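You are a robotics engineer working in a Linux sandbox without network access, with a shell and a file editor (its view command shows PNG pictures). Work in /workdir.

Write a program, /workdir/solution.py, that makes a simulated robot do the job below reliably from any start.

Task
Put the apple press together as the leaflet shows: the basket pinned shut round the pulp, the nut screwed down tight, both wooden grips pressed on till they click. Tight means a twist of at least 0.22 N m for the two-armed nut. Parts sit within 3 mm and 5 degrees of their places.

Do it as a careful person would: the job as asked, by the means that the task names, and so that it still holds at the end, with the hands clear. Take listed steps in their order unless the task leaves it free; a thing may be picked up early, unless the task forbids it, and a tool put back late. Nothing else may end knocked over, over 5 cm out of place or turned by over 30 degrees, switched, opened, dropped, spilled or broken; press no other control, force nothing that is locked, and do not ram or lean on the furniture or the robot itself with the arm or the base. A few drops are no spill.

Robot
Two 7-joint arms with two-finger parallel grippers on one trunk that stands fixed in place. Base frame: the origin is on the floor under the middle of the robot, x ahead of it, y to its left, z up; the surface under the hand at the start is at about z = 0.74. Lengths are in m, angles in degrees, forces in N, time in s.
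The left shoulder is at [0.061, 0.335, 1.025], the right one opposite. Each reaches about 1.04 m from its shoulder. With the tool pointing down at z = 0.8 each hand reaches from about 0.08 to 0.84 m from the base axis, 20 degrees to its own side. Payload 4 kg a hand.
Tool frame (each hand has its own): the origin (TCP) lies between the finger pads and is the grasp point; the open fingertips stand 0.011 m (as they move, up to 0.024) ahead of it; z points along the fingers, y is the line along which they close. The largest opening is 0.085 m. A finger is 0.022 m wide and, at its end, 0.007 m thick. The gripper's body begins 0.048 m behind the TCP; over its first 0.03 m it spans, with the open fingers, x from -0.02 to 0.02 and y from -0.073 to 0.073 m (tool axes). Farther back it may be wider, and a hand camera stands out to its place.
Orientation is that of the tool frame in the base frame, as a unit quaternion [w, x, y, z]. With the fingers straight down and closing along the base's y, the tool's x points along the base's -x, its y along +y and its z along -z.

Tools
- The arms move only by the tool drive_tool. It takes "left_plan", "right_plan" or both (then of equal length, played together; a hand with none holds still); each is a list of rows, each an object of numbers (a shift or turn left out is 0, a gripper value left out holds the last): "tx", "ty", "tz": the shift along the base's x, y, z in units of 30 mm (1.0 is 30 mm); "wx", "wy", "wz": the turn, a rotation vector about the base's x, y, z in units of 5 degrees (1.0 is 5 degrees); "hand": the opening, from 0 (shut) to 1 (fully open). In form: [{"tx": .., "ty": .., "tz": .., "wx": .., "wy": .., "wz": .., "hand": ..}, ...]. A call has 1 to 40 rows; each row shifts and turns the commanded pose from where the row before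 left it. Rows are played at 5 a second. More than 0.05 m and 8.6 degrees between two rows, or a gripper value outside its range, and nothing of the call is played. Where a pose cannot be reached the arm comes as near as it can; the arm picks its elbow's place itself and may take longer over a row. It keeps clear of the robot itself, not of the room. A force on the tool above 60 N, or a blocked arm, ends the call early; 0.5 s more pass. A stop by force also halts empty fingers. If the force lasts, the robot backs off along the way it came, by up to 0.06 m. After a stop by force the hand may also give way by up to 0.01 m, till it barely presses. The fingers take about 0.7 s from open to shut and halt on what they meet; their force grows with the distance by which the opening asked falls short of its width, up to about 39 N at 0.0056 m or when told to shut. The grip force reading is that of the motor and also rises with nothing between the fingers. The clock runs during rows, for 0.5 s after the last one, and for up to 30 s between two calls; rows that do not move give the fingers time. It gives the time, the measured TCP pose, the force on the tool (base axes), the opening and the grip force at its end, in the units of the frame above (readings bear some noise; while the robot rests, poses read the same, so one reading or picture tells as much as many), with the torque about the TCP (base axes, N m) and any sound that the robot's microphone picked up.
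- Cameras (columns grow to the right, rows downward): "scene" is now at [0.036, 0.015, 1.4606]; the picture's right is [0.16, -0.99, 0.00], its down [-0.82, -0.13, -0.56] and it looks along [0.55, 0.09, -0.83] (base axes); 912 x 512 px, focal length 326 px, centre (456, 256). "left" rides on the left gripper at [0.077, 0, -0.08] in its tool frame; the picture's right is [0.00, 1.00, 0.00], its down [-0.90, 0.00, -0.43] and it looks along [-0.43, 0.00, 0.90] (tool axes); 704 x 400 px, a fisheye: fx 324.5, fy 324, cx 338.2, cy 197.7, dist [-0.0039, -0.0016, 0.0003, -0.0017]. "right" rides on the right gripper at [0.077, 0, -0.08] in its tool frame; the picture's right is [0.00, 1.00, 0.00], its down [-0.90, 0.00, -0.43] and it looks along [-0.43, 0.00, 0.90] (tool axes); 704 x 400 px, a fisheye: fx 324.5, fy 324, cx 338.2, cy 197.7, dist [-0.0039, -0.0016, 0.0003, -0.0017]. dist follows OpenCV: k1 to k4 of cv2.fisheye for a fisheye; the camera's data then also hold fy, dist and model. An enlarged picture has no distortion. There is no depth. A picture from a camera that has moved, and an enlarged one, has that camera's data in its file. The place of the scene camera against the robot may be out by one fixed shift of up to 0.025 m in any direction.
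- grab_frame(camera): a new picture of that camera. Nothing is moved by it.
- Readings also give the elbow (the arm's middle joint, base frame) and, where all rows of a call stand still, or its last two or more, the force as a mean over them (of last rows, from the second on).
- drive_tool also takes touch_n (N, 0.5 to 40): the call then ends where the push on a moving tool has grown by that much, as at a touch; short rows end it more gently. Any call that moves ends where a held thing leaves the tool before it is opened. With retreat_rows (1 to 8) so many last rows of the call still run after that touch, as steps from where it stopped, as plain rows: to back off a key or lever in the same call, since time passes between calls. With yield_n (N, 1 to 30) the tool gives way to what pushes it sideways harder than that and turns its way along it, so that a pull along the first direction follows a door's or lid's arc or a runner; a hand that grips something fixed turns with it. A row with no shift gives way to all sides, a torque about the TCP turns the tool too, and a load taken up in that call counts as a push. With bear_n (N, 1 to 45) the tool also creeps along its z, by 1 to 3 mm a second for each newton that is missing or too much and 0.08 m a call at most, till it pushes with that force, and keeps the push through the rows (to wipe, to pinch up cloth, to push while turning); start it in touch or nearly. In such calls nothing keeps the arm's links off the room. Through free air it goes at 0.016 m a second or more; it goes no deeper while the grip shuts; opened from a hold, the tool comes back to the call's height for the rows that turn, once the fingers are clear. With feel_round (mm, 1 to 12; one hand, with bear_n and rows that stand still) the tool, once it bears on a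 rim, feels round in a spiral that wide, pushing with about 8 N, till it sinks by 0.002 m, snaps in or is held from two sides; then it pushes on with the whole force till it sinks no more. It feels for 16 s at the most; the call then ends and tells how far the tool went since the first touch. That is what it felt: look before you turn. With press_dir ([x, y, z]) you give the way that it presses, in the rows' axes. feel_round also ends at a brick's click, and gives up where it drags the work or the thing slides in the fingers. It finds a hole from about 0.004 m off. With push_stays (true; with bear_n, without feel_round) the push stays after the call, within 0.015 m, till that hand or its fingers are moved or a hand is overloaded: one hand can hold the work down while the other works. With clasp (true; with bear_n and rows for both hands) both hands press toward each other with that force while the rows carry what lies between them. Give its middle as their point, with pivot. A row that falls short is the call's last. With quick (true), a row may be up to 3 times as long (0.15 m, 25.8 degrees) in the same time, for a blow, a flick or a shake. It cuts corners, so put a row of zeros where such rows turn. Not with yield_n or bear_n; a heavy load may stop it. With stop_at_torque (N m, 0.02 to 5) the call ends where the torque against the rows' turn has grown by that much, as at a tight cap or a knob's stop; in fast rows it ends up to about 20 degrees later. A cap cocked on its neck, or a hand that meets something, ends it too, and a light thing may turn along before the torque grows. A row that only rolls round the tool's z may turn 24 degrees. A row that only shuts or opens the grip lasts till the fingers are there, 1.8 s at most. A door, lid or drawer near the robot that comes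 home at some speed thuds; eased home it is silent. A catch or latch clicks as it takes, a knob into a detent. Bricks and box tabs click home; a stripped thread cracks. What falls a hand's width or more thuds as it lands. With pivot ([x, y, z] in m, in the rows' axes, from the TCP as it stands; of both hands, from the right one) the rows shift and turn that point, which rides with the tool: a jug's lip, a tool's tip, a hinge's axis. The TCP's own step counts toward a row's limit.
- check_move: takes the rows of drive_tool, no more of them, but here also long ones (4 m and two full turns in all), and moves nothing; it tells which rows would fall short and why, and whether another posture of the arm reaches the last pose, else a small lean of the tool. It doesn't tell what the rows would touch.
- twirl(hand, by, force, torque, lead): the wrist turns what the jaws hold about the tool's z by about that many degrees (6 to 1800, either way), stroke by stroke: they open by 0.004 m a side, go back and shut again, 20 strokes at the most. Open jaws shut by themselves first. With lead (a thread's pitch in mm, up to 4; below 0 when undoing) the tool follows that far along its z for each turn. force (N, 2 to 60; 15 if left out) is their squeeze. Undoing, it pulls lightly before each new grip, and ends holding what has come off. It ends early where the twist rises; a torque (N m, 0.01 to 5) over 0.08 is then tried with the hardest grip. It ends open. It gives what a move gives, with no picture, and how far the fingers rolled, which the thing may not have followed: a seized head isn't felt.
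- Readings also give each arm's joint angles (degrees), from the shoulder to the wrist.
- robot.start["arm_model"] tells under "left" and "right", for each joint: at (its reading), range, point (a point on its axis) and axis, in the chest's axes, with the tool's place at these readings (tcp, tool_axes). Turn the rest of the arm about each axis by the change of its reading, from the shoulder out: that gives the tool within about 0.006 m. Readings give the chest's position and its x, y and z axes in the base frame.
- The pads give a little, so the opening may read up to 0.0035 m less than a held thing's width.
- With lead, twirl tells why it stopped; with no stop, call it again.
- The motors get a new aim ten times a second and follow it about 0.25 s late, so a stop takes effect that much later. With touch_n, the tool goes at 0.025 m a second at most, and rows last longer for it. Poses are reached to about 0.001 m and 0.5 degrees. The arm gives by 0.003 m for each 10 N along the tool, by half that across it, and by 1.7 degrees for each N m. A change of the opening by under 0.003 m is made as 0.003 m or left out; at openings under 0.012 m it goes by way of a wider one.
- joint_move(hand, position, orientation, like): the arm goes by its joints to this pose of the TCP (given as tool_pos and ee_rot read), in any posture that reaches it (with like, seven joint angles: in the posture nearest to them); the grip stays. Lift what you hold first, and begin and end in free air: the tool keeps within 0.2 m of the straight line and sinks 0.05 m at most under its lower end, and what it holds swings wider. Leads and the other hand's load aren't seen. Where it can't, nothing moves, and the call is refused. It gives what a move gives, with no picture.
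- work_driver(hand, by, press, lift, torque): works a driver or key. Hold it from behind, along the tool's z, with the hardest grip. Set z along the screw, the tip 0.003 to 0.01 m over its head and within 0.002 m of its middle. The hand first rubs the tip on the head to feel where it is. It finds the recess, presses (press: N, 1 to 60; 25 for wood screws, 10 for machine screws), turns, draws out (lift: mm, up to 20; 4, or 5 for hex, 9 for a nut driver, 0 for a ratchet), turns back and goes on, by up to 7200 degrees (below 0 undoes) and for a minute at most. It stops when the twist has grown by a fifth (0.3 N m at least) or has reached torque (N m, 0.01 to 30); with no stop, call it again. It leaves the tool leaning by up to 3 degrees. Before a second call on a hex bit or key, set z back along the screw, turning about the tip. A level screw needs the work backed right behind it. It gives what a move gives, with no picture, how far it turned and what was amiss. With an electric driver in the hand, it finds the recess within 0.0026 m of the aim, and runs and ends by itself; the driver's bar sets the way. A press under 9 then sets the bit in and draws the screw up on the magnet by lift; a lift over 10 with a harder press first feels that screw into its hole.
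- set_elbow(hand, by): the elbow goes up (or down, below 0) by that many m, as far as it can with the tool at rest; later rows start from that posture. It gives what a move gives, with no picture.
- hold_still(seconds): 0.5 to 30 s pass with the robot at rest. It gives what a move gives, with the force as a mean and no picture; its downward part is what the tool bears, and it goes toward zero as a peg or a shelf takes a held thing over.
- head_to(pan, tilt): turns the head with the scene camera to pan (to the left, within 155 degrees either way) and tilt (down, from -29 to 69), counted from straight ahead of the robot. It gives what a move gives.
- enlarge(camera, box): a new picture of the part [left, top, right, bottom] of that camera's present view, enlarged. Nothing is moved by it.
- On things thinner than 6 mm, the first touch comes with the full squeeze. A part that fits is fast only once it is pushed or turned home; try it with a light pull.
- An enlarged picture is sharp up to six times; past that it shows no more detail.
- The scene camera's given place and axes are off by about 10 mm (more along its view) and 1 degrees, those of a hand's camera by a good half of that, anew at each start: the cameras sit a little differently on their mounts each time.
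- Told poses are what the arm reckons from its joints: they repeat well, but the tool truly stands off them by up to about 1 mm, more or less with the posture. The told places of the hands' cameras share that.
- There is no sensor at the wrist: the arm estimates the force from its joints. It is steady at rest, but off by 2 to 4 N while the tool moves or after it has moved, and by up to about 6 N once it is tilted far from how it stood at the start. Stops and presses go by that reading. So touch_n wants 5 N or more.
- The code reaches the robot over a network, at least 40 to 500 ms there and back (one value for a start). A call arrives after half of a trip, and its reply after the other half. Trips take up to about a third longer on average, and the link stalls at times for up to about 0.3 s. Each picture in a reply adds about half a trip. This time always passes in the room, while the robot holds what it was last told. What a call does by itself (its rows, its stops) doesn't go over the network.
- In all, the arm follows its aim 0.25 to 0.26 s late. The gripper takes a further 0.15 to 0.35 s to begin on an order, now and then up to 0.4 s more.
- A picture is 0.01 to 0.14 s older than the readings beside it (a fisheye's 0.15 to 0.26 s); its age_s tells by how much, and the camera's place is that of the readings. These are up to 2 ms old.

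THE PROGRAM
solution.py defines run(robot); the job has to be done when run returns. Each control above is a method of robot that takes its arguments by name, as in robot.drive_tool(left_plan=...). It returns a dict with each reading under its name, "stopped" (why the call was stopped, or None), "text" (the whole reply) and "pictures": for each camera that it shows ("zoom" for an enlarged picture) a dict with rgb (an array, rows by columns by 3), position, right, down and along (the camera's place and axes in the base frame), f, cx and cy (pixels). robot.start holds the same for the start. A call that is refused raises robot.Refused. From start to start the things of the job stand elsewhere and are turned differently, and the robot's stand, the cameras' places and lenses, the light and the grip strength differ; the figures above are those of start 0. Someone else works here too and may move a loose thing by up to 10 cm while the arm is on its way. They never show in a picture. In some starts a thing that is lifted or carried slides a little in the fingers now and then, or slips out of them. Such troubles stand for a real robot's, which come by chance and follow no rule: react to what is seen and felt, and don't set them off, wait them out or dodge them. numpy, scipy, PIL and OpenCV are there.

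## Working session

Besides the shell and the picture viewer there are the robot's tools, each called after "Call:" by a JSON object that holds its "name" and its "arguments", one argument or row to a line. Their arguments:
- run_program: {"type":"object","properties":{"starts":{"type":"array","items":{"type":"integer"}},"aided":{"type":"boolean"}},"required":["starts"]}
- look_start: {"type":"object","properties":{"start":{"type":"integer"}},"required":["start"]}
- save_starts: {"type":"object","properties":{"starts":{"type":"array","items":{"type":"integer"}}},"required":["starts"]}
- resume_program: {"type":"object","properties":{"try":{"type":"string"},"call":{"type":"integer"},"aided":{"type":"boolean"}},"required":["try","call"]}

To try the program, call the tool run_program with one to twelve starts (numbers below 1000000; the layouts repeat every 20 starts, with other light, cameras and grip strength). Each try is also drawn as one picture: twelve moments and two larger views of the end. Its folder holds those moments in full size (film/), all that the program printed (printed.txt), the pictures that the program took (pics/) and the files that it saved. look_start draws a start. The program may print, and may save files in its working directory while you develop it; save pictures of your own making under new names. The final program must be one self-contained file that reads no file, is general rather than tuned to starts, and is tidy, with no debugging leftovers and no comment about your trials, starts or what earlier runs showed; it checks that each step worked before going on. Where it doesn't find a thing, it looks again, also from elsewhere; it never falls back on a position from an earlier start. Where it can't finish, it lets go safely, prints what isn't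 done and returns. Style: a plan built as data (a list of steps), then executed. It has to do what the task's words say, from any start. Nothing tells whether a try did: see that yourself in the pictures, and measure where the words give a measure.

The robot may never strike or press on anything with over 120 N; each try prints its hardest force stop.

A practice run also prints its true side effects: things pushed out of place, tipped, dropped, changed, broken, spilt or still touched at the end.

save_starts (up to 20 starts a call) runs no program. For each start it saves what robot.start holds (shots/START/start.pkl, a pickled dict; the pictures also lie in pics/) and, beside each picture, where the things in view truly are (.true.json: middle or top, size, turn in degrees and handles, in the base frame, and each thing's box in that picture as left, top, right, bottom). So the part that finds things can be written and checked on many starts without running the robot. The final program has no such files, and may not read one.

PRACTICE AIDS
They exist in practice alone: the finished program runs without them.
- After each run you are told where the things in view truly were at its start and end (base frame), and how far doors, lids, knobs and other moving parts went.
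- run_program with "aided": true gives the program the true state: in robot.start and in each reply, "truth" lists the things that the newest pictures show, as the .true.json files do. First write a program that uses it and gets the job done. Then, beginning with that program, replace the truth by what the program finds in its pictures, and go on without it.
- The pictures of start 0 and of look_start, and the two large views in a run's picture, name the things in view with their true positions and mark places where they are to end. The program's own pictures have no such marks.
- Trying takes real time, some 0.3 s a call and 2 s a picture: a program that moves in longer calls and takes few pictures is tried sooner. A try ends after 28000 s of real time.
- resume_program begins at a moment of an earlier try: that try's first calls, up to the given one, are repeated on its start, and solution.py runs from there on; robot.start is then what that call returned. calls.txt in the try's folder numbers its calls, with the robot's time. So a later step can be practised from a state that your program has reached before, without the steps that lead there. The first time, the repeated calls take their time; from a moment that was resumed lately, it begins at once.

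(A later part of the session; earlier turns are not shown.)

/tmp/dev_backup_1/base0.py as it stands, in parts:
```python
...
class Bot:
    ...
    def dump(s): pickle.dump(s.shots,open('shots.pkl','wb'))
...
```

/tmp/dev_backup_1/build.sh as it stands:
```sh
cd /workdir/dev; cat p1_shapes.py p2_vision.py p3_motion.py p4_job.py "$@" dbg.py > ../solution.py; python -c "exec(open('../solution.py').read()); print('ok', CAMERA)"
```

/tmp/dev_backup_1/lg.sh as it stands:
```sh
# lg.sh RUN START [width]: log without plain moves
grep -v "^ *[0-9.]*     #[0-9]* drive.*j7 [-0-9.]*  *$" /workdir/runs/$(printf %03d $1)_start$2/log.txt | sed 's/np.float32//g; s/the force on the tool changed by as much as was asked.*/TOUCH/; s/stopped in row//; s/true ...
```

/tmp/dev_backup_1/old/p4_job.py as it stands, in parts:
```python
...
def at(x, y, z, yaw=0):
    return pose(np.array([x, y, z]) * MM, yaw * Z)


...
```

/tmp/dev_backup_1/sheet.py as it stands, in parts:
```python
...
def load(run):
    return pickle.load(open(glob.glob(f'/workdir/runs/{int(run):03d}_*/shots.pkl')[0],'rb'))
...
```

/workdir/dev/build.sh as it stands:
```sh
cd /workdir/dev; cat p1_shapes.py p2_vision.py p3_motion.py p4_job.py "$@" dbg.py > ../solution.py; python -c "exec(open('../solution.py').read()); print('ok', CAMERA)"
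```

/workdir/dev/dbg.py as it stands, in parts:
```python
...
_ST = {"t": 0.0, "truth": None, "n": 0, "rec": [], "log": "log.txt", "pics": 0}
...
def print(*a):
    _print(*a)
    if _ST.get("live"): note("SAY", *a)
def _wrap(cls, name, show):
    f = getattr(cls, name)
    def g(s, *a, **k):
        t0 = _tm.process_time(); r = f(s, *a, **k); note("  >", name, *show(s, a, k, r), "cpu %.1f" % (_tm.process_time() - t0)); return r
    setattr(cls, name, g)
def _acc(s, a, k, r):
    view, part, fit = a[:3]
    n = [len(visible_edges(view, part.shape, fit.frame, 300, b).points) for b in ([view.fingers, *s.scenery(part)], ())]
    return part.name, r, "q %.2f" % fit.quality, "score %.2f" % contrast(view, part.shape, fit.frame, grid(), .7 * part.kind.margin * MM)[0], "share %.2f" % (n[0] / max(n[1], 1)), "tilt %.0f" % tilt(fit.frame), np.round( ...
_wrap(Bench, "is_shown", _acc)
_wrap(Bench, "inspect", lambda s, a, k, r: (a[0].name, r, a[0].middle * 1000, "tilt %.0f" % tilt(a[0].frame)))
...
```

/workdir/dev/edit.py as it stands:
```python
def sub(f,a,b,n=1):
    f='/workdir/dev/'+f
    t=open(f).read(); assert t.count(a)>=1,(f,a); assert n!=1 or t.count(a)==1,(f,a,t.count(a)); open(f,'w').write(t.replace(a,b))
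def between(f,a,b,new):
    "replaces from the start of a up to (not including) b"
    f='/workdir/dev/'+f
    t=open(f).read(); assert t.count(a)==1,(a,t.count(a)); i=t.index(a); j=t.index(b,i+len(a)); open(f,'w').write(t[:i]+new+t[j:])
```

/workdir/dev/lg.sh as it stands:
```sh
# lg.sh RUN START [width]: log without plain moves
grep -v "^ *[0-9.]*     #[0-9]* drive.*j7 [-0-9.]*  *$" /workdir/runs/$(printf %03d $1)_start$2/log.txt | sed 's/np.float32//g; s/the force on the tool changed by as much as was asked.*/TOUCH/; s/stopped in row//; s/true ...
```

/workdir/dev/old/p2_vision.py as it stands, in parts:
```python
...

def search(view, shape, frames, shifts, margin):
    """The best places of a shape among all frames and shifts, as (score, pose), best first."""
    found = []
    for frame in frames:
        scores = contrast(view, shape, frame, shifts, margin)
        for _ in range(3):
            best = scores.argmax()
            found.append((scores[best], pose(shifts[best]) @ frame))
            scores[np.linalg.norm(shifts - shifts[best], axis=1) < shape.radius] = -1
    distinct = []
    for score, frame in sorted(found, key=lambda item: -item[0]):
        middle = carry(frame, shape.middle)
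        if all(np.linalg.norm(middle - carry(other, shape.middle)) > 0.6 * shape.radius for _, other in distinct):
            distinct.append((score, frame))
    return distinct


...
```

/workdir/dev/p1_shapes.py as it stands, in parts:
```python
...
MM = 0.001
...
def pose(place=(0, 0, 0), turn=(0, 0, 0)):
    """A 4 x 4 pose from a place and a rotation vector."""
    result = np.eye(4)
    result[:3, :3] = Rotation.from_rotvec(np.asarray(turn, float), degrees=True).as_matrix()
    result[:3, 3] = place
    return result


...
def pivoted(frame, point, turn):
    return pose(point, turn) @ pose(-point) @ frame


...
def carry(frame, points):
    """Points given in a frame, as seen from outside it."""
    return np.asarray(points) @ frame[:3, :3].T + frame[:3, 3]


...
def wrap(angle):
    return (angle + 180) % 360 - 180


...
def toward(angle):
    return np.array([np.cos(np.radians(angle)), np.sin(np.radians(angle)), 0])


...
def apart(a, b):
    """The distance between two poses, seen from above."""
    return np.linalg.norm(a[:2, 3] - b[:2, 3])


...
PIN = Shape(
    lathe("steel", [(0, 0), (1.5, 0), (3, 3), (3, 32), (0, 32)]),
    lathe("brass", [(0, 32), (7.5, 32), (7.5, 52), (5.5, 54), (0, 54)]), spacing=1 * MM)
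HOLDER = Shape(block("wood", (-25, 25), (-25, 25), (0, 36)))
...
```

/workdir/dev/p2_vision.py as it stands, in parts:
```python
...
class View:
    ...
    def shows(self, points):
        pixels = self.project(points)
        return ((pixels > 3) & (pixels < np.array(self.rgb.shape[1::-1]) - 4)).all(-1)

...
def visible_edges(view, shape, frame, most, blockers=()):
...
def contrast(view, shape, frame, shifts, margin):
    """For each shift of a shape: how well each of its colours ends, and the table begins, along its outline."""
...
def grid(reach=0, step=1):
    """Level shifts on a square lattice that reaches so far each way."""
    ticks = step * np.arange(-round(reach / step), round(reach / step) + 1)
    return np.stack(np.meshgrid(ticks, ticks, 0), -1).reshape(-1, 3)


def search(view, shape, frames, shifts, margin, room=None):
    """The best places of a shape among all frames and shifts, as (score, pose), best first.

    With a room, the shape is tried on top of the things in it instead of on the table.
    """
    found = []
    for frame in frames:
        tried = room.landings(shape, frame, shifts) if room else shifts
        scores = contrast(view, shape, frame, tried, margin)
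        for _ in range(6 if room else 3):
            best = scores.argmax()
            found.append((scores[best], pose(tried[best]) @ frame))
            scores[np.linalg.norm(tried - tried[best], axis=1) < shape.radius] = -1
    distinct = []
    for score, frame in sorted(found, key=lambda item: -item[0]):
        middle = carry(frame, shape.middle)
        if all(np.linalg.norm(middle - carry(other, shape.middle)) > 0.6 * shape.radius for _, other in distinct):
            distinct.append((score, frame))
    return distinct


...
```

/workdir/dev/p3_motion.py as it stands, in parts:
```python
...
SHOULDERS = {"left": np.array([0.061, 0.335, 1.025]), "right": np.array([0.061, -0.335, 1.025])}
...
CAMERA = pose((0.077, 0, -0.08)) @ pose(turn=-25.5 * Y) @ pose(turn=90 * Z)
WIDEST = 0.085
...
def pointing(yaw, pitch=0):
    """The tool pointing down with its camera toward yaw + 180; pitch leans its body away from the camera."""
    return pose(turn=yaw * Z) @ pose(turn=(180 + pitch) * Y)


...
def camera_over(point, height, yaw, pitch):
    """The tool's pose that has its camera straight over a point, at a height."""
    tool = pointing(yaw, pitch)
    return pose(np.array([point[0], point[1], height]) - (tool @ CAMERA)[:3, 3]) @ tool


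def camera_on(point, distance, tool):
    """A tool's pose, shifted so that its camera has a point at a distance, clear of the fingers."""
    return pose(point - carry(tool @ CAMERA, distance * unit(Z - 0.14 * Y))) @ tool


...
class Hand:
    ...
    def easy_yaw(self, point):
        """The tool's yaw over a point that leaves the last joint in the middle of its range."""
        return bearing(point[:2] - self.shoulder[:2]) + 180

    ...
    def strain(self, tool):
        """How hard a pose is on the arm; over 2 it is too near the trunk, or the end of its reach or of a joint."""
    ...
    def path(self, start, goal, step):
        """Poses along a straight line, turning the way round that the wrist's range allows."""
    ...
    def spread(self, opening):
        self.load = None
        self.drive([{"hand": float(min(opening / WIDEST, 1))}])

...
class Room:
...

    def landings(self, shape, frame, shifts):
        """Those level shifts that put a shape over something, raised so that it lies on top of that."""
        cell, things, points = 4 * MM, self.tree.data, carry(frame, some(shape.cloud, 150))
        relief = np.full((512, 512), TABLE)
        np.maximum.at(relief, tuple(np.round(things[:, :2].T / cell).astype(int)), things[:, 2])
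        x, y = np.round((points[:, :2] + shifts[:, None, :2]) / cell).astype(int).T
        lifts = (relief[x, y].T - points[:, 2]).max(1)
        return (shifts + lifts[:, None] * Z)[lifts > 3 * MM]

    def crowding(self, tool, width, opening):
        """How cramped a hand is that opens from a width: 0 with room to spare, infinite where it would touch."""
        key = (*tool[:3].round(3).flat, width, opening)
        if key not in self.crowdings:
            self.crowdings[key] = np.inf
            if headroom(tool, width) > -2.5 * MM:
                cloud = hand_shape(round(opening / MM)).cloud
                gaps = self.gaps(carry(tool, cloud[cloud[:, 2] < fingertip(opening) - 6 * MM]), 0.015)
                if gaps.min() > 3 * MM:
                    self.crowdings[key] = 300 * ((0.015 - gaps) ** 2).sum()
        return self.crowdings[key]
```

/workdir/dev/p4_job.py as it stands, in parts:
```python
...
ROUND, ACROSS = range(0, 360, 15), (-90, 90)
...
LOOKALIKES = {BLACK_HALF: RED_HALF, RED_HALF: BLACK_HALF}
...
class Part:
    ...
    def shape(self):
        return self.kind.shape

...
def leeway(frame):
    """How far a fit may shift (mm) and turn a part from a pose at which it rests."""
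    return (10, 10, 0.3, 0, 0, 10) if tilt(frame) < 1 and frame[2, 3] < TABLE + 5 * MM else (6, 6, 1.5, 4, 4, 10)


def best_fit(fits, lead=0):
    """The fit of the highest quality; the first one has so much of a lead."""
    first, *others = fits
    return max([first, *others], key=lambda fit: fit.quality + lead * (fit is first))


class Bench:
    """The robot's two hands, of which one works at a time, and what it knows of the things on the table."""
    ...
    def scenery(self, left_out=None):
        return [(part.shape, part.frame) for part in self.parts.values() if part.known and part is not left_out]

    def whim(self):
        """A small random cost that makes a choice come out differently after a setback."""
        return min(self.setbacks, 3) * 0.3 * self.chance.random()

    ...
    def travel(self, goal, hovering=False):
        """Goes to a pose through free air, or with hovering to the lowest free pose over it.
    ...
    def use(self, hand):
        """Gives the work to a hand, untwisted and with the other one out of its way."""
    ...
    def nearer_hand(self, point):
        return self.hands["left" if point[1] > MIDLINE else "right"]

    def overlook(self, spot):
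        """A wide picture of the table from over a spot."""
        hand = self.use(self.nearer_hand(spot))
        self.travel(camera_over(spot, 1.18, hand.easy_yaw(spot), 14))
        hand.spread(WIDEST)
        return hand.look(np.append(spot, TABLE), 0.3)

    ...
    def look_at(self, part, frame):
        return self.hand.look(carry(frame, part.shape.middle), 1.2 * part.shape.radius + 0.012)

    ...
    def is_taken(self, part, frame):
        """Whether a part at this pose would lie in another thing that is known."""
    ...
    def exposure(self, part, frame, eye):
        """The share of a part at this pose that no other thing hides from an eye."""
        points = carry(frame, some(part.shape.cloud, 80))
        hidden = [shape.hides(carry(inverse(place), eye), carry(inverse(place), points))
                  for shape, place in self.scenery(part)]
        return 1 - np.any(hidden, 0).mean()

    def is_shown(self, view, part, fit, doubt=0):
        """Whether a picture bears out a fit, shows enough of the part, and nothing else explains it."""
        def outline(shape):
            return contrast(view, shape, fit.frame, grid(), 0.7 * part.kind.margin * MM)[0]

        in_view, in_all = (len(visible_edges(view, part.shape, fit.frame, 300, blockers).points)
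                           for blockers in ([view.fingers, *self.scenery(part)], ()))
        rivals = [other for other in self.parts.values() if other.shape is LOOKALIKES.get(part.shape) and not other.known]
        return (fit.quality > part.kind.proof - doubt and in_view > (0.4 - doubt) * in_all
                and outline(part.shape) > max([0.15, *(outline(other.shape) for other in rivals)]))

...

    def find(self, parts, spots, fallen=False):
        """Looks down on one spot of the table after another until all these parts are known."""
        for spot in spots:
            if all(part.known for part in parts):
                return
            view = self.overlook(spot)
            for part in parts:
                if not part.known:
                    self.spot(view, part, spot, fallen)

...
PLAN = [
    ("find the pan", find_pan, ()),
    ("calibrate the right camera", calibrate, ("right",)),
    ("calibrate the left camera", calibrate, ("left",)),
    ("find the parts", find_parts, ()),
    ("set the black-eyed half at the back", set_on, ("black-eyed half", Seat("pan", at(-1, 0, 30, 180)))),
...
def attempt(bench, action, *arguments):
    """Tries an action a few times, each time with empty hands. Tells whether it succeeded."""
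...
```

View /tmp/a.png

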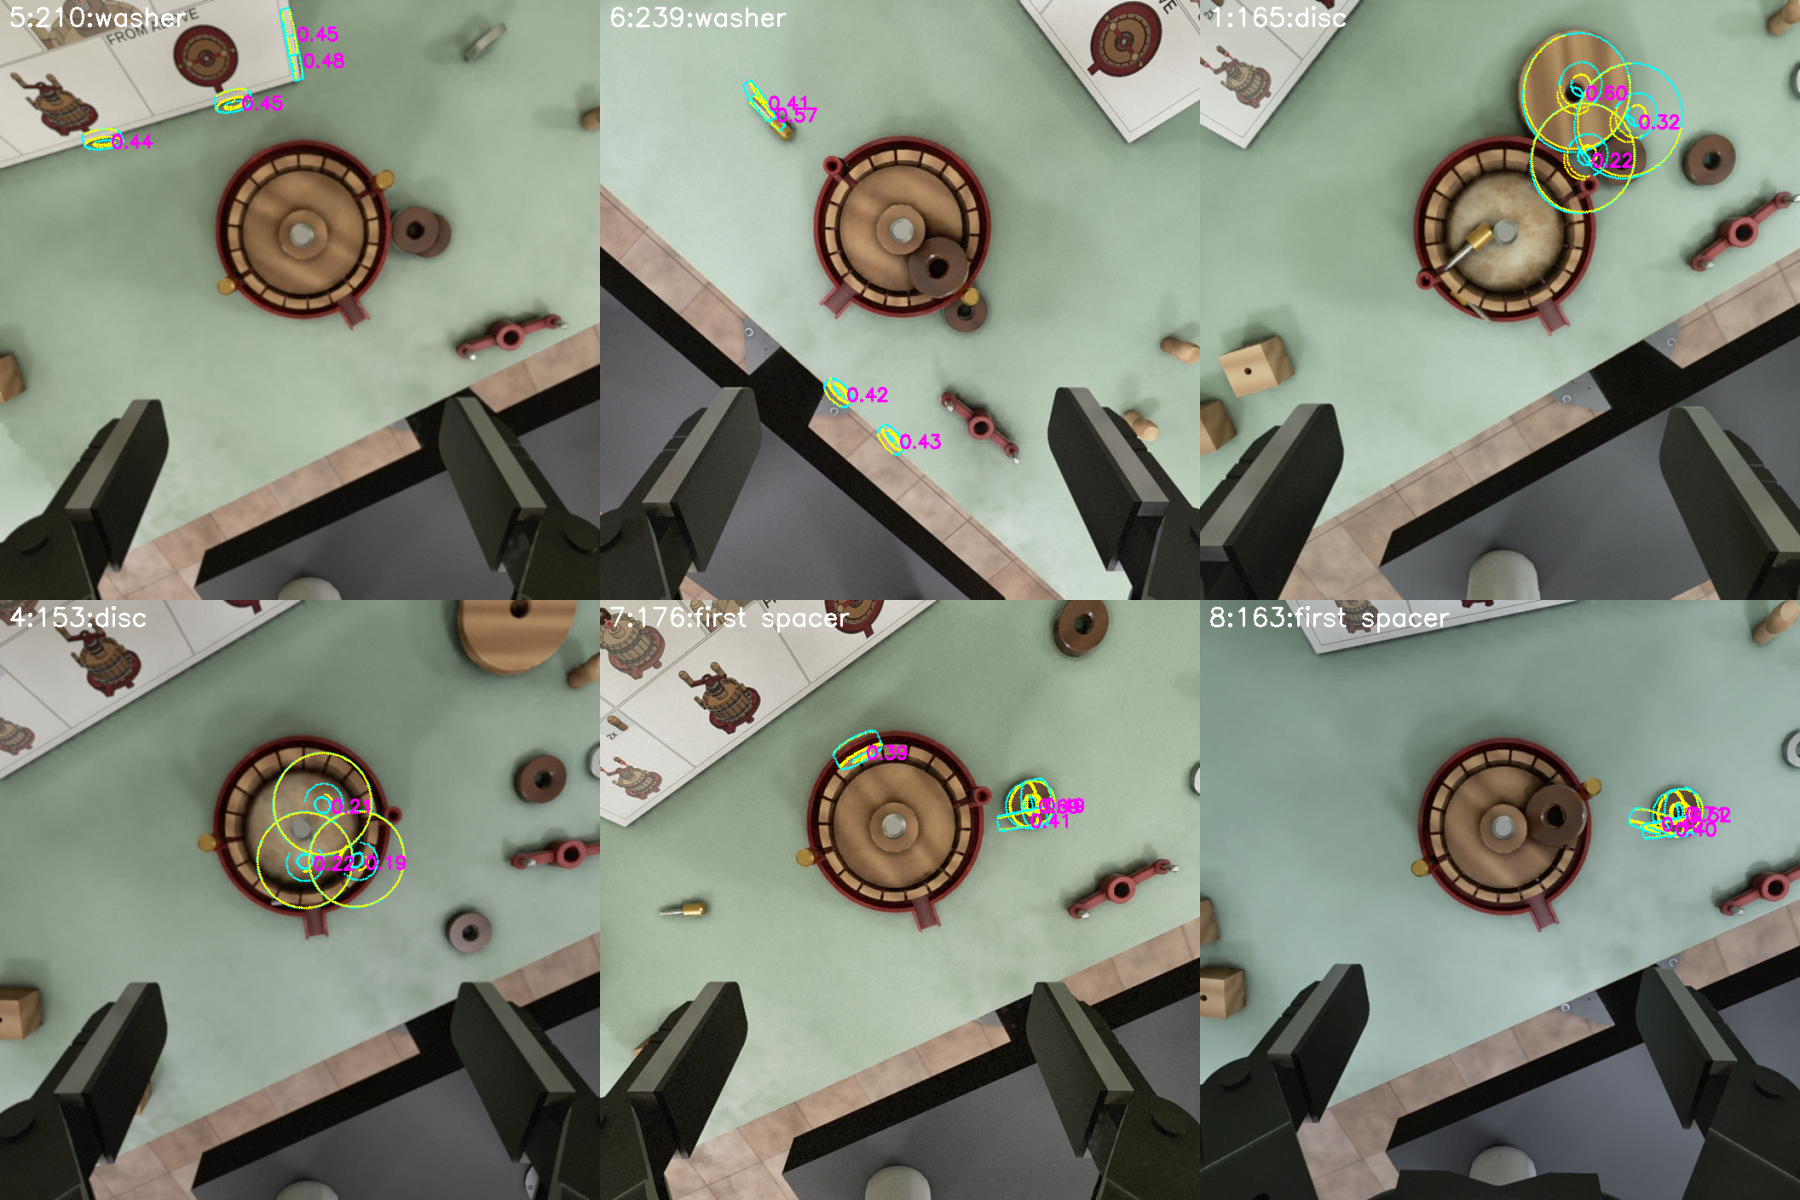

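```bash
cd /workdir/dev && python - <<'E'
from edit import *
sub('p2_vision.py','def search(view, shape, frames, shifts, margin, room=None):','def search(view, shape, frames, shifts, margin):')
between('p2_vision.py','''    """The best places of a shape among''','''    distinct = []''','''    """The best places of a shape among all frames and shifts, as (score, pose), best first."""
    found = []
    for frame in frames:
        scores = contrast(view, shape, frame, shifts, margin)
        for _ in range(3):
            best = scores.argmax()
            found.append((scores[best], pose(shifts[best]) @ frame))
            scores[np.linalg.norm(shifts - shifts[best], axis=1) < shape.radius] = -1
''')
between('p3_motion.py','    def landings(self','    def crowding','')
between('p4_job.py','    def is_shown(self','    def find(self','''    def evidence(self, view, part, fit, doubt=0):
        """How well a picture bears out a fit; 0 if it shows too little of the part or something else explains it."""
        def outline(shape):
            return contrast(view, shape, fit.frame, grid(), 0.7 * part.kind.margin * MM)[0]

        in_view, in_all = (len(visible_edges(view, part.shape, fit.frame, 300, blockers).points)
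                           for blockers in ([view.fingers, *self.scenery(part)], ()))
        rivals = [outline(other.shape) for other in self.parts.values()
                  if other.shape is LOOKALIKES.get(part.shape) and not other.known]
        shown = fit.quality > part.kind.proof - doubt and in_view > (0.4 - doubt) * in_all
        return fit.quality * outline(part.shape) * (shown and outline(part.shape) > max([0.15, *rivals]))

    def accept(self, view, part, fit):
        part.known = self.evidence(view, part, fit) > 0
        part.frame = fit.frame if part.known else part.frame
        return part.known

    def recognise(self, views, part, frame, postures):
        """Fits a part that is at about this pose, or there in another posture."""
        there, margin = pose(carry(frame, part.shape.middle) * (1, 1, 0)), part.kind.margin * MM
        starts = [search(views[0], part.shape, [there @ rest for rest in rests], grid(0.012, margin / 2), margin)[0][1]
                  for rests in postures]
        return best_fit(self.fit(views, part, start, leeway(start)) for start in (frame, *starts))

    def sight(self, part, frame, postures):
        view = self.look_at(part, frame)
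        return view, part, self.recognise([view], part, frame, postures)

    def inspect(self, part, frame, postures):
        """Looks from two sides whether a part is at about this pose; it may lean on something or lie on top of it."""
        middle, views = carry(frame, part.shape.middle), []
        hand = self.use(self.nearer_hand(middle))
        tools = {side: min((camera_on(middle, 0.2 + part.shape.radius, pose(turn=25 * toward(side)) @ pointing(yaw, 18))
                            for yaw in ROUND), key=hand.strain) for side in range(0, 360, 30)}
        costs = {side: hand.strain(tool) - 5 * self.exposure(part, frame, (tool @ CAMERA)[:3, 3]) + self.whim()
                 for side, tool in tools.items()}
        pairs = [pair for pair in combinations(costs, 2) if abs(wrap(pair[0] - pair[1])) >= 90]
        for side in sorted(min(pairs, key=lambda pair: costs[pair[0]] + costs[pair[1]]), key=costs.get):
            self.travel(tools[side], hovering=True)
            views.append(self.look_at(part, frame))
        fit = self.recognise(views, part, frame, postures)
        if fit.quality < 0.9:
            turns = [0 * Z] + [angle * toward(side) for angle in (20, 40) for side in range(0, 360, 45)]
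            leaning = [self.fit(views, part, pivoted(fit.frame, carry(fit.frame, part.shape.middle), turn),
                                (8, 8, 8, 15, 15, 15), reach=8 * MM) for turn in turns]
            fit = best_fit([fit, *leaning], lead=0.04)
        return not self.is_taken(part, fit.frame) and any(self.accept(view, part, fit) for view in views)

    def spot(self, view, part, around, fallen):
        """Searches a wide picture round a point of the table, and looks closely at the likeliest places."""
        pins = [frame for shape, frame in self.scenery() if shape is PIN]
        sockets = [frame @ at(0, 0, 4) for shape, frame in self.scenery() if shape is HOLDER and part.shape is PIN
                   and view.shows(frame[:3, 3]) and all(apart(frame, pin) > 0.01 for pin in pins)]
        if any(self.accept(*self.sight(part, socket, [])) for socket in sockets):
            return True
        postures = [rests for rests in (part.kind.rests, *part.kind.falls * fallen) if rests]
        frames = [pose((*around, 0)) @ rest for rests in postures for rest in rests]
        margin = part.kind.margin * MM
        places = [frame for score, frame in search(view, part.shape, frames, grid(0.2, 1.3 * margin), margin)[:12]
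                  if score > 0.22 and not self.is_taken(part, frame) and self.exposure(part, frame, view.eye) > 0.25]
        sightings = (self.sight(part, frame, postures) for frame in places[:5])
        if not fallen:
            return any(self.accept(*sighting) for sighting in sightings)
        hints = [(self.evidence(*sighting, doubt=0.15), sighting[2].frame) for sighting in sightings]
        hints.sort(key=lambda hint: -hint[0])
        return any(self.inspect(part, frame, postures) for evidence, frame in hints[:2] if evidence)

''')
sub('p4_job.py','''        self.travel(camera_over(spot, 1.18, hand.easy_yaw(spot), 14))
        hand.spread(WIDEST)
''','''        self.travel(camera_over(spot, 1.18, hand.easy_yaw(spot), 14))
        hand.spread(WIDEST)
''')
sub('dbg.py','_wrap(Bench, "is_shown", _acc)','_wrap(Bench, "evidence", _acc)')
sub('dbg.py','return part.name, r, "q','return part.name, "%.2f" % r, "q')
E
cat > res.py <<'E'

# ===== dev: resume from a saved bench state =====
def run(robot):
    import glob
    now = robot.start["time_s"]; hit = None
    for d, i, t in _pk.load(open("/workdir/dev/resume.pkl", "rb")):
        if abs(t - now) < 0.3: hit = d, i
    S = _pk.load(open(hit[0] + "/states.pkl", "rb"))[hit[1]]
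    r = dict(robot.start); r["pictures"] = {s: {"rgb": np.full((8, 8, 3), (100, 150, 100), np.uint8)} for s in SHOULDERS}
    if "left_tool_pos" not in r: r.update({k: v for k, v in robot.hold_still(seconds=0.5).items() if k != "pictures"})
    robot.start = r; bench = Bench(robot)
    for k, (f, kn, fi) in S["parts"].items(): p = bench.parts[k]; p.frame, p.known, p.fitted = f, kn, fi
    for k, h in bench.hands.items(): h.mount, h.table = S["mounts"][k], S["tables"][k]
    bench.hand = bench.hands[S["hand"]]; _ST["n"] = S["n"]; _ST["n0"] = S["n"]
    for title, f, a in PLAN[S["step"][0]:S["step"][0] + _STEPS]:
        if not attempt(bench, f, *a): print("FAILED", title); break
    else: print("DONE", title)
_STEPS = 1
E
cat > mkres.py <<'E'
# mkres.py RUN.START:call ... registers resume points (the first attempt that begins at or after that call)
import sys,pickle,re,os
L=pickle.load(open('/workdir/dev/resume.pkl','rb')) if os.path.exists('/workdir/dev/resume.pkl') else []
for a in sys.argv[1:]:
    r,s,n=map(int,re.split('[.:]',a)); d=f'/workdir/runs/{r:03d}_start{s}'
    S=pickle.load(open(d+'/states.pkl','rb')); i=next(i for i,x in enumerate(S) if x['n']>=n)
    R=pickle.load(open(d+'/rec.pkl','rb'))[1]; t=R[S[i]['n']-1][2]['time_s']; L.append((d,i,t)); print(os.path.basename(d),'call',S[i]['n'],t)
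pickle.dump(L,open('/workdir/dev/resume.pkl','wb'))
E
for s in 21 22 23 24 25 26 28 29 31 33; do echo "$s: $(grep -A40 CHAOS ../runs/018_start$s/log.txt | grep 'STEP.* 1 call' | sed 's/.*set_on//' | tr '\n' ' ')"; done; sh build.sh res.py; tail -3 ../runs/018_start21/calls.txt | cut -c1-150
```

```text
21:  ('black-eyed half',) 1 call 75  ('red-eyed half',) 1 call 108 
22:  ('first pin',) 1 call 106  ('second pin',) 1 call 140 
23:  ('black-eyed half',) 1 call 76 
24:  ('second pin',) 1 call 117  ('disc',) 1 call 150 
25:  ('black-eyed half',) 1 call 61 
26:  ('second pin',) 1 call 121  ('disc',) 1 call 154  ('first spacer',) 1 call 185 
28:  ('first pin',) 1 call 120 
29:  ('black-eyed half',) 1 call 60  ('red-eyed half',) 1 call 92  ('first pin',) 1 call 126  ('second pin',) 1 call 177 
31:  ('black-eyed half',) 1 call 61 
33:  ('black-eyed half',) 1 call 58  ('first pin',) 1 call 108  ('first spacer',) 1 call 180  ('second spacer',) 1 call 214  ('washer',) 1 call 247  ('first grip',) 1 call 402 
ok [[ 0.   -0.9  -0.43  0.08]
 [ 1.    0.    0.    0.  ]
 [ 0.   -0.43  0.9  -0.08]
 [ 0.    0.    0.    1.  ]]
121 281.7 s drive_tool
122 282.8 s drive_tool
123 289.8 s drive_tool
```

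```bash
cd /workdir/dev && python mkres.py 18.21:108 18.22:140 18.23:76 18.25:61 18.26:185 18.28:120 18.29:177 18.31:61 18.33:402 18.24:150
```

```text
018_start21 call 108 245.4
018_start22 call 140 365.3
018_start23 call 76 143.8
018_start25 call 61 120.9
018_start26 call 185 395.4
018_start28 call 120 299.6
018_start29 call 177 451.9
018_start31 call 61 143.4
018_start33 call 402 957.1
018_start24 call 150 355.7
```

Call:
{"name": "resume_program", "arguments": {
  "try": "018_start25",
  "call": 61,
  "aided": true
}}

```text
start 25: the program ran to its end; ended at 289 s after 74 calls; force stops 0; side effects: none; picture: runs/022_start25/film.png
truly, at the start (base frame, m): iron press pan middle [0.508, 0.085, 0.83], turned -86.0 degrees; basket half with black eyes middle [0.58, 0.302, 0.783], turned -101.0 degrees; basket half with red eyes middle [0.381, 0.332, 0.783], turned 61.0 degrees; pressing disc middle [0.543, -0.143, 0.756], turned -90.0 degrees; thick steel washer middle [0.425, -0.266, 0.744], turned -86.0 degrees; brass-headed pin middle [0.369, 0.473, 0.771], turned -77.0 degrees; dark spacer block middle [0.442, -0.062, 0.747], turned -101.0 degrees; brass-headed pin middle [0.553, 0.504, 0.771], turned -109.0 degrees; dark spacer block middle [0.398, -0.149, 0.747], turned -76.0 degrees; two-armed nut middle [0.302, -0.066, 0.76], turned -99.0 degrees; wooden grip middle [0.667, -0.198, 0.761], turned -85.0 degrees; wooden grip middle [0.476, -0.243, 0.761], turned -122.0 degrees; leaflet middle [0.807, 0.191, 0.873], turned -104.0 degrees; pin holder middle [0.553, 0.504, 0.758], turned -109.0 degrees; pin holder middle [0.369, 0.473, 0.758], turned -77.0 degrees
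truly, at the end (base frame, m): iron press pan middle [0.508, 0.085, 0.83], turned -86.0 degrees; basket half with black eyes middle [0.55, 0.089, 0.813], turned -85.0 degrees; basket half with red eyes middle [0.381, 0.332, 0.783], turned 61.0 degrees; pressing disc middle [0.543, -0.143, 0.756], turned -90.0 degrees; thick steel washer middle [0.425, -0.266, 0.744], turned -86.0 degrees; brass-headed pin middle [0.369, 0.473, 0.771], turned -77.0 degrees; dark spacer block middle [0.442, -0.062, 0.747], turned -101.0 degrees; brass-headed pin middle [0.553, 0.504, 0.771], turned -109.0 degrees; dark spacer block middle [0.398, -0.149, 0.747], turned -76.0 degrees; two-armed nut middle [0.302, -0.066, 0.76], turned -99.0 degrees; wooden grip middle [0.667, -0.198, 0.761], turned -85.0 degrees; wooden grip middle [0.476, -0.243, 0.761], turned -122.0 degrees; leaflet middle [0.807, 0.191, 0.873], turned -104.0 degrees
DONE set the black-eyed half at the back
```

Call:
{"name": "resume_program", "arguments": {
  "try": "018_start22",
  "call": 140,
  "aided": true
}}

```text
start 22: the program ran to its end; ended at 502 s after 62 calls; force stops 0; side effects: none; picture: runs/023_start22/film.png
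truly, at the start (base frame, m): iron press pan middle [0.419, 0.096, 0.83], turned -65.0 degrees; basket half with black eyes middle [0.553, 0.342, 0.783], turned -84.0 degrees; basket half with red eyes middle [0.44, 0.334, 0.783], turned 87.0 degrees; pressing disc middle [0.547, -0.102, 0.756], turned -87.0 degrees; thick steel washer middle [0.396, -0.259, 0.744], turned -102.0 degrees; brass-headed pin middle [0.455, 0.513, 0.771], turned -96.0 degrees; dark spacer block middle [0.45, -0.07, 0.747], turned -90.0 degrees; brass-headed pin middle [0.675, 0.402, 0.771], turned -99.0 degrees; dark spacer block middle [0.449, -0.168, 0.747], turned -97.0 degrees; two-armed nut middle [0.369, -0.123, 0.76], turned -110.0 degrees; wooden grip middle [0.622, -0.225, 0.761], turned -78.0 degrees; wooden grip middle [0.667, -0.278, 0.761], turned -53.0 degrees; leaflet middle [0.739, 0.125, 0.873], turned -91.0 degrees
truly, at the end (base frame, m): iron press pan middle [0.419, 0.096, 0.83], turned -65.0 degrees; basket half with black eyes middle [0.456, 0.115, 0.813], turned -65.0 degrees; basket half with red eyes middle [0.406, 0.092, 0.813], turned 115.0 degrees; pressing disc middle [0.547, -0.102, 0.756], turned -87.0 degrees; thick steel washer middle [0.396, -0.259, 0.744], turned -102.0 degrees; brass-headed pin middle [0.465, 0.031, 0.838], turned -37.0 degrees; dark spacer block middle [0.45, -0.07, 0.747], turned -90.0 degrees; brass-headed pin middle [0.396, 0.176, 0.838], turned 69.0 degrees; dark spacer block middle [0.449, -0.168, 0.747], turned -97.0 degrees; two-armed nut middle [0.369, -0.123, 0.76], turned -110.0 degrees; wooden grip middle [0.622, -0.225, 0.761], turned -78.0 degrees; wooden grip middle [0.667, -0.278, 0.761], turned -53.0 degrees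; leaflet middle [0.739, 0.125, 0.873], turned -91.0 degrees
DONE pin the other side of the basket
```

```bash
ls /workdir/runs | tail -3
```

```text
021_start6
022_start25
023_start22
```

```bash
cd /workdir/dev && for a in "22 25" "23 22"; do sh lg.sh $a 150 | grep -v "  fit #"; done
```

```text
   0.0 STEP set_on ('black-eyed half',) 0 call 61
 125.1       TRUTH iron press pan [508.  85. 830.] tilt 0 yaw -86.0 foot 0.74
 125.1       TRUTH basket half with black eyes [671. 240. 775.] tilt 90 yaw -102.0 foot 0.723
 125.1       TRUTH basket half with red eyes [381. 332. 783.] tilt 0 yaw 61.0 foot 0.74
 125.1       TRUTH pressing disc [ 543. -143.  756.] tilt 0 yaw -90.0 foot 0.74
 125.1       TRUTH thick steel washer [ 425. -266.  744.] tilt 0 yaw -86.0 foot 0.74
 125.1       TRUTH brass-headed pin [369. 473. 771.] tilt 0 yaw -77.0 foot 0.744
 125.1       TRUTH dark spacer block [442. -62. 747.] tilt 0 yaw -101.0 foot 0.74
 125.1       TRUTH brass-headed pin [553. 504. 771.] tilt 0 yaw -109.0 foot 0.744
 125.1       TRUTH dark spacer block [ 398. -149.  747.] tilt 0 yaw -76.0 foot 0.74
 125.1       TRUTH two-armed nut [302. -66. 760.] tilt 0 yaw -99.0 foot 0.74
 125.1       TRUTH wooden grip [ 667. -198.  761.] tilt 0 yaw -85.0 foot 0.74
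 125.1       TRUTH wooden grip [ 476. -243.  761.] tilt 0 yaw -122.0 foot 0.74
 125.1       TRUTH leaflet [807. 191. 873.] tilt 0 yaw -104.0 foot 0.74
 125.1       TRUTH pin holder [553. 504. 758.] tilt 0 yaw -109.0 foot 0.74
 125.1       TRUTH pin holder [369. 473. 758.] tilt 0 yaw -77.0 foot 0.74
 126.7   > evidence black-eyed half 0.76 q 0.92 score 0.83 share 1.00 tilt 89 [673. 242. 772.] {'doubt': 0.15} cpu 0.0
 126.7   > evidence black-eyed half 0.00 q 0.26 score 0.13 share 0.65 tilt 0 [365. 385. 782.] {'doubt': 0.15} cpu 0.0
 142.7   > evidence black-eyed half 0.78 q 0.90 score 0.86 share 1.00 tilt 90 [673. 241. 774.]  cpu 0.0
 142.7   > inspect black-eyed half True [672.9  241.27 773.67] tilt 90 cpu 1.8
 142.7   > plan black-eyed half None cpu 0.0
 142.7   > plan black-eyed half ('left', 'pitch 90', 'wrist -8', 'strain 0.01') cpu 0.2
 148.6   > evidence black-eyed half 0.79 q 0.90 score 0.87 share 1.00 tilt 89 [672. 241. 772.]  cpu 0.0
 153.3     #75 drive l [670.1 296.4 818.2] yaw 168.7 lean 1.4 F [2.4, 1.1, -0.2] w 0.0288 j7 17.9 {'touch_n': 6} 
 154.7   > see_load True [-7.36 62.12 29.31] cpu 0.2
 164.4     #80 drive l [642.4 306.9 809.4] yaw 65.6 lean 12.3 F [1.3, 0.3, 0.1] w 0.0068 j7 107.5 {'touch_n': 6} 
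 166.0       TRUTH basket half with black eyes [578. 322. 776.] tilt 90 yaw 155.0 foot 0.73
 174.6   > evidence black-eyed half 0.47 q 0.61 score 0.77 share 1.00 tilt 89 [582. 323. 776.] {'doubt': 0.15} cpu 0.0
 174.6   > evidence black-eyed half 0.00 q 0.17 score 0.23 share 0.71 tilt 0 [412. 450. 782.] {'doubt': 0.15} cpu 0.0
 174.6   > evidence black-eyed half 0.00 q 0.25 score 0.08 share 0.98 tilt 0 [720. 319. 782.] {'doubt': 0.15} cpu 0.0
 191.3   > evidence black-eyed half 0.77 q 0.91 score 0.84 share 1.00 tilt 90 [582. 323. 773.]  cpu 0.0
 191.3   > inspect black-eyed half True [581.7  322.71 772.9 ] tilt 90 cpu 1.8
 191.3   > plan black-eyed half None cpu 0.0
 191.3   > plan black-eyed half ('left', 'pitch 45', 'wrist 74', 'strain 0.08') cpu 0.4
 199.0   > evidence black-eyed half 0.76 q 0.93 score 0.82 share 1.00 tilt 89 [582. 323. 772.]  cpu 0.0
 204.0     #97 drive l [614.1 261.7 814.8] yaw -113.4 lean 44.7 F [1.7, -0.1, -0.1] w 0.0284 j7 -89.0 {'touch_n': 6} 
 205.4   > see_load True [-4.9  61.   86.35] cpu 0.2
 207.5       TRUTH basket half with black eyes [582. 320. 787.] tilt 90 yaw 156.0 foot 0.73
 212.1       TRUTH basket half with black eyes [581. 324. 805.] tilt 1 yaw -166.0 foot 0.76
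 214.9       TRUTH basket half with black eyes [581. 323. 783.] tilt 0 yaw -166.0 foot 0.74
 214.9     #102 drive l [632.8 365.6 824. ] yaw -89.4 lean 45.4 F [-0.2, 0.6, -0.7] w 0.0068 j7 -43.2 {'touch_n': 6} [" 11 (left hand): TOUCH
 224.5   > evidence black-eyed half 0.86 q 0.89 score 0.96 share 1.00 tilt 0 [583. 324. 782.] {'doubt': 0.15} cpu 0.0
 224.5   > evidence black-eyed half 0.00 q 0.26 score 0.12 share 0.71 tilt 0 [397. 442. 782.] {'doubt': 0.15} cpu 0.0
 224.5   > evidence black-eyed half 0.00 q 0.18 score 0.06 share 0.99 tilt 89 [578. 237. 777.] {'doubt': 0.15} cpu 0.0
 224.5   > evidence black-eyed half 0.00 q 0.17 score 0.15 share 0.90 tilt 0 [508. 354. 782.] {'doubt': 0.15} cpu 0.0
 224.5   > evidence black-eyed half 0.00 q 0.29 score 0.21 share 1.00 tilt 0 [656. 288. 783.] {'doubt': 0.15} cpu 0.0
 244.9   > evidence black-eyed half 0.74 q 0.83 score 0.89 share 1.00 tilt 0 [583. 324. 782.]  cpu 0.0
 244.9   > inspect black-eyed half True [582.52 323.81 782.02] tilt 0 cpu 5.4
 244.9   > plan black-eyed half ('left', 'pitch 25', 'wrist 20', 'strain 0.26') cpu 0.0
 254.8   > evidence black-eyed half 0.53 q 0.84 score 0.63 share 0.96 tilt 0 [582. 323. 782.]  cpu 0.0
 259.7     #121 drive l [596.6 294.4 828.6] yaw -164.9 lean 24.9 F [3.5, 0.3, -1.5] w 0.0292 j7 -9.0 {'touch_n': 6} 
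 261.1   > see_load True [59.41  7.5  89.44] cpu 0.6
 270.2   > see_load True [57.88  7.6  88.96] cpu 0.6
 278.9     #129 drive l [580.7  99.2 858.7] yaw -83.4 lean 24.7 F [0.2, -0.7, -1.1] w 0.0096 j7 -74.1 {'touch_n': 6} [" 29 (left hand): TOUCH
 278.9   > see_load True [57.72  7.36 89.13] cpu 0.9
 281.1       TRUTH basket half with black eyes [550.  89. 813.] tilt 0 yaw -85.0 foot 0.77
 288.7   > sits black-eyed half True [ 0.35 -0.13 -0.49] tilt 0.5 cpu 1.2
 288.7 SAY DONE set the black-eyed half at the back
   0.0 STEP set_on ('second pin',) 0 call 140
 367.8       TRUTH iron press pan [419.  96. 830.] tilt 0 yaw -65.0 foot 0.74
 367.8       TRUTH basket half with black eyes [458. 113. 813.] tilt 0 yaw -66.0 foot 0.77
 367.8       TRUTH basket half with red eyes [406.  89. 813.] tilt 0 yaw 115.0 foot 0.77
 367.8       TRUTH pressing disc [ 547. -102.  756.] tilt 0 yaw -87.0 foot 0.74
 367.8       TRUTH thick steel washer [ 396. -259.  744.] tilt 0 yaw -102.0 foot 0.74
 367.8       TRUTH brass-headed pin [466.  28. 838.] tilt 0 yaw -38.0 foot 0.811
 367.8       TRUTH dark spacer block [450. -70. 747.] tilt 0 yaw -90.0 foot 0.74
 367.8       TRUTH brass-headed pin [365. 186. 747.] tilt 90 yaw 100.0 foot 0.738
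 367.8       TRUTH dark spacer block [ 449. -168.  747.] tilt 0 yaw -97.0 foot 0.74
 367.8       TRUTH two-armed nut [ 369. -123.  760.] tilt 0 yaw -110.0 foot 0.74
 367.8       TRUTH wooden grip [ 622. -225.  761.] tilt 0 yaw -78.0 foot 0.74
 367.8       TRUTH wooden grip [ 667. -278.  761.] tilt 0 yaw -53.0 foot 0.74
 367.8       TRUTH leaflet [739. 125. 873.] tilt 0 yaw -91.0 foot 0.74
 367.8       TRUTH pin holder [675. 402. 758.] tilt 0 yaw -99.0 foot 0.74
 367.8       TRUTH pin holder [455. 514. 758.] tilt 0 yaw -96.0 foot 0.74
 369.9   > sits second pin False [-0.79  1.08 56.27] tilt 0.3 cpu 0.7
 375.8   > evidence second pin 0.00 q 0.18 score 0.10 share 0.72 tilt 0 [451. 515. 771.]  cpu 0.0
 375.8   > evidence second pin 0.00 q 0.42 score 0.45 share 0.43 tilt 179 [485. -19. 767.] {'doubt': 0.15} cpu 0.0
 375.8   > evidence second pin 0.00 q 0.26 score 0.45 share 0.69 tilt 97 [501. -11. 747.] {'doubt': 0.15} cpu 0.0
 375.8   > evidence second pin 0.31 q 0.69 score 0.46 share 0.92 tilt 174 [375. 187. 767.] {'doubt': 0.15} cpu 0.0
 375.8   > evidence second pin 0.67 q 0.95 score 0.70 share 0.87 tilt 90 [363. 186. 748.] {'doubt': 0.15} cpu 0.0
 375.8   > evidence second pin 0.31 q 0.74 score 0.42 share 0.82 tilt 174 [383. 189. 767.] {'doubt': 0.15} cpu 0.0
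 392.6   > evidence second pin 0.58 q 0.93 score 0.62 share 1.00 tilt 89 [363. 186. 748.]  cpu 0.0
 392.6   > inspect second pin True [363.36 185.59 747.66] tilt 89 cpu 0.8
 392.6   > plan second pin None cpu 0.1
 392.6   > plan second pin ('left', 'pitch 90', 'wrist -56', 'strain 0.90') cpu 0.2
 399.6   > evidence second pin 0.40 q 1.00 score 0.40 share 1.00 tilt 88 [364. 184. 745.]  cpu 0.0
 405.9     #161 drive l [360.8 198.1 761.5] yaw 100.2 lean 55.1 F [-1.0, 3.8, -0.9] w 0.0741 j7 152.5 {'touch_n': 6} 
 408.1   > see_load True [-19.61  12.96  27.14] cpu 0.2
 428.1     #167 drive l [523.8 266.9 764.6] yaw -73.8 lean 50.1 F [-0.6, 0.9, 1.5] w 0.054 j7 -119.8 {'touch_n': 6} 
 429.7       TRUTH brass-headed pin [521. 278. 747.] tilt 90 yaw -76.0 foot 0.738
 439.9   > evidence second pin 0.00 q 0.19 score 0.10 share 0.80 tilt 0 [673. 404. 771.]  cpu 0.0
 439.9   > evidence second pin 0.00 q 0.13 score 0.08 share 0.76 tilt 0 [450. 514. 771.]  cpu 0.0
 439.9   > evidence second pin 0.92 q 0.97 score 0.95 share 1.00 tilt 90 [519. 278. 747.] {'doubt': 0.15} cpu 0.0
 439.9   > evidence second pin 0.41 q 0.61 score 0.67 share 1.00 tilt 177 [500. 273. 767.] {'doubt': 0.15} cpu 0.0
 439.9   > evidence second pin 0.00 q 0.51 score 0.66 share 1.00 tilt 174 [499. 273. 767.] {'doubt': 0.15} cpu 0.0
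 439.9   > evidence second pin 0.39 q 0.60 score 0.65 share 1.00 tilt 175 [507. 276. 767.] {'doubt': 0.15} cpu 0.0
 439.9   > evidence second pin 0.46 q 0.68 score 0.68 share 1.00 tilt 176 [500. 273. 767.] {'doubt': 0.15} cpu 0.0
 457.3   > evidence second pin 0.79 q 0.93 score 0.85 share 1.00 tilt 88 [518. 278. 747.]  cpu 0.0
 457.3   > inspect second pin True [518.44 278.13 746.8 ] tilt 88 cpu 0.9
 457.3   > plan second pin ('left', 'pitch 60', 'wrist 20', 'strain 0.26') cpu 0.1
 464.3   > evidence second pin 0.82 q 0.96 score 0.85 share 1.00 tilt 89 [519. 278. 745.]  cpu 0.0
 470.3     #188 drive l [499.8 269.9 768.4] yaw -168.8 lean 30.9 F [-0.8, 0.4, 0.1] w 0.0357 j7 -25.6 {'touch_n': 6} 
 472.1   > see_load True [-22.93   6.28  47.48] cpu 0.2
 481.6   > see_load True [-22.89   7.06  48.34] cpu 0.2
 490.3     #196 drive l [402.8 196.  860.5] yaw -110.3 lean 58.5 F [-0.4, 3.8, 1.8] w 0.0148 j7 -10.4 {'touch_n': 6} [" 21 (left hand): TOUCH
 490.3   > see_load True [-22.88   7.25  48.38] cpu 0.2
 492.8       TRUTH brass-headed pin [396. 176. 838.] tilt 0 yaw 69.0 foot 0.811
 501.4   > sits second pin True [-0.37 -1.9  -0.51] tilt 0.0 cpu 0.8
 501.4 SAY DONE pin the other side of the basket
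```

```bash
cd /workdir/dev && sed -i 's/for frame in places\[:5\]/for frame in places[:8]/' p4_job.py && sh build.sh chaos.py
```

```text
ok [[ 0.   -0.9  -0.43  0.08]
 [ 1.    0.    0.    0.  ]
 [ 0.   -0.43  0.9  -0.08]
 [ 0.    0.    0.    1.  ]]
```

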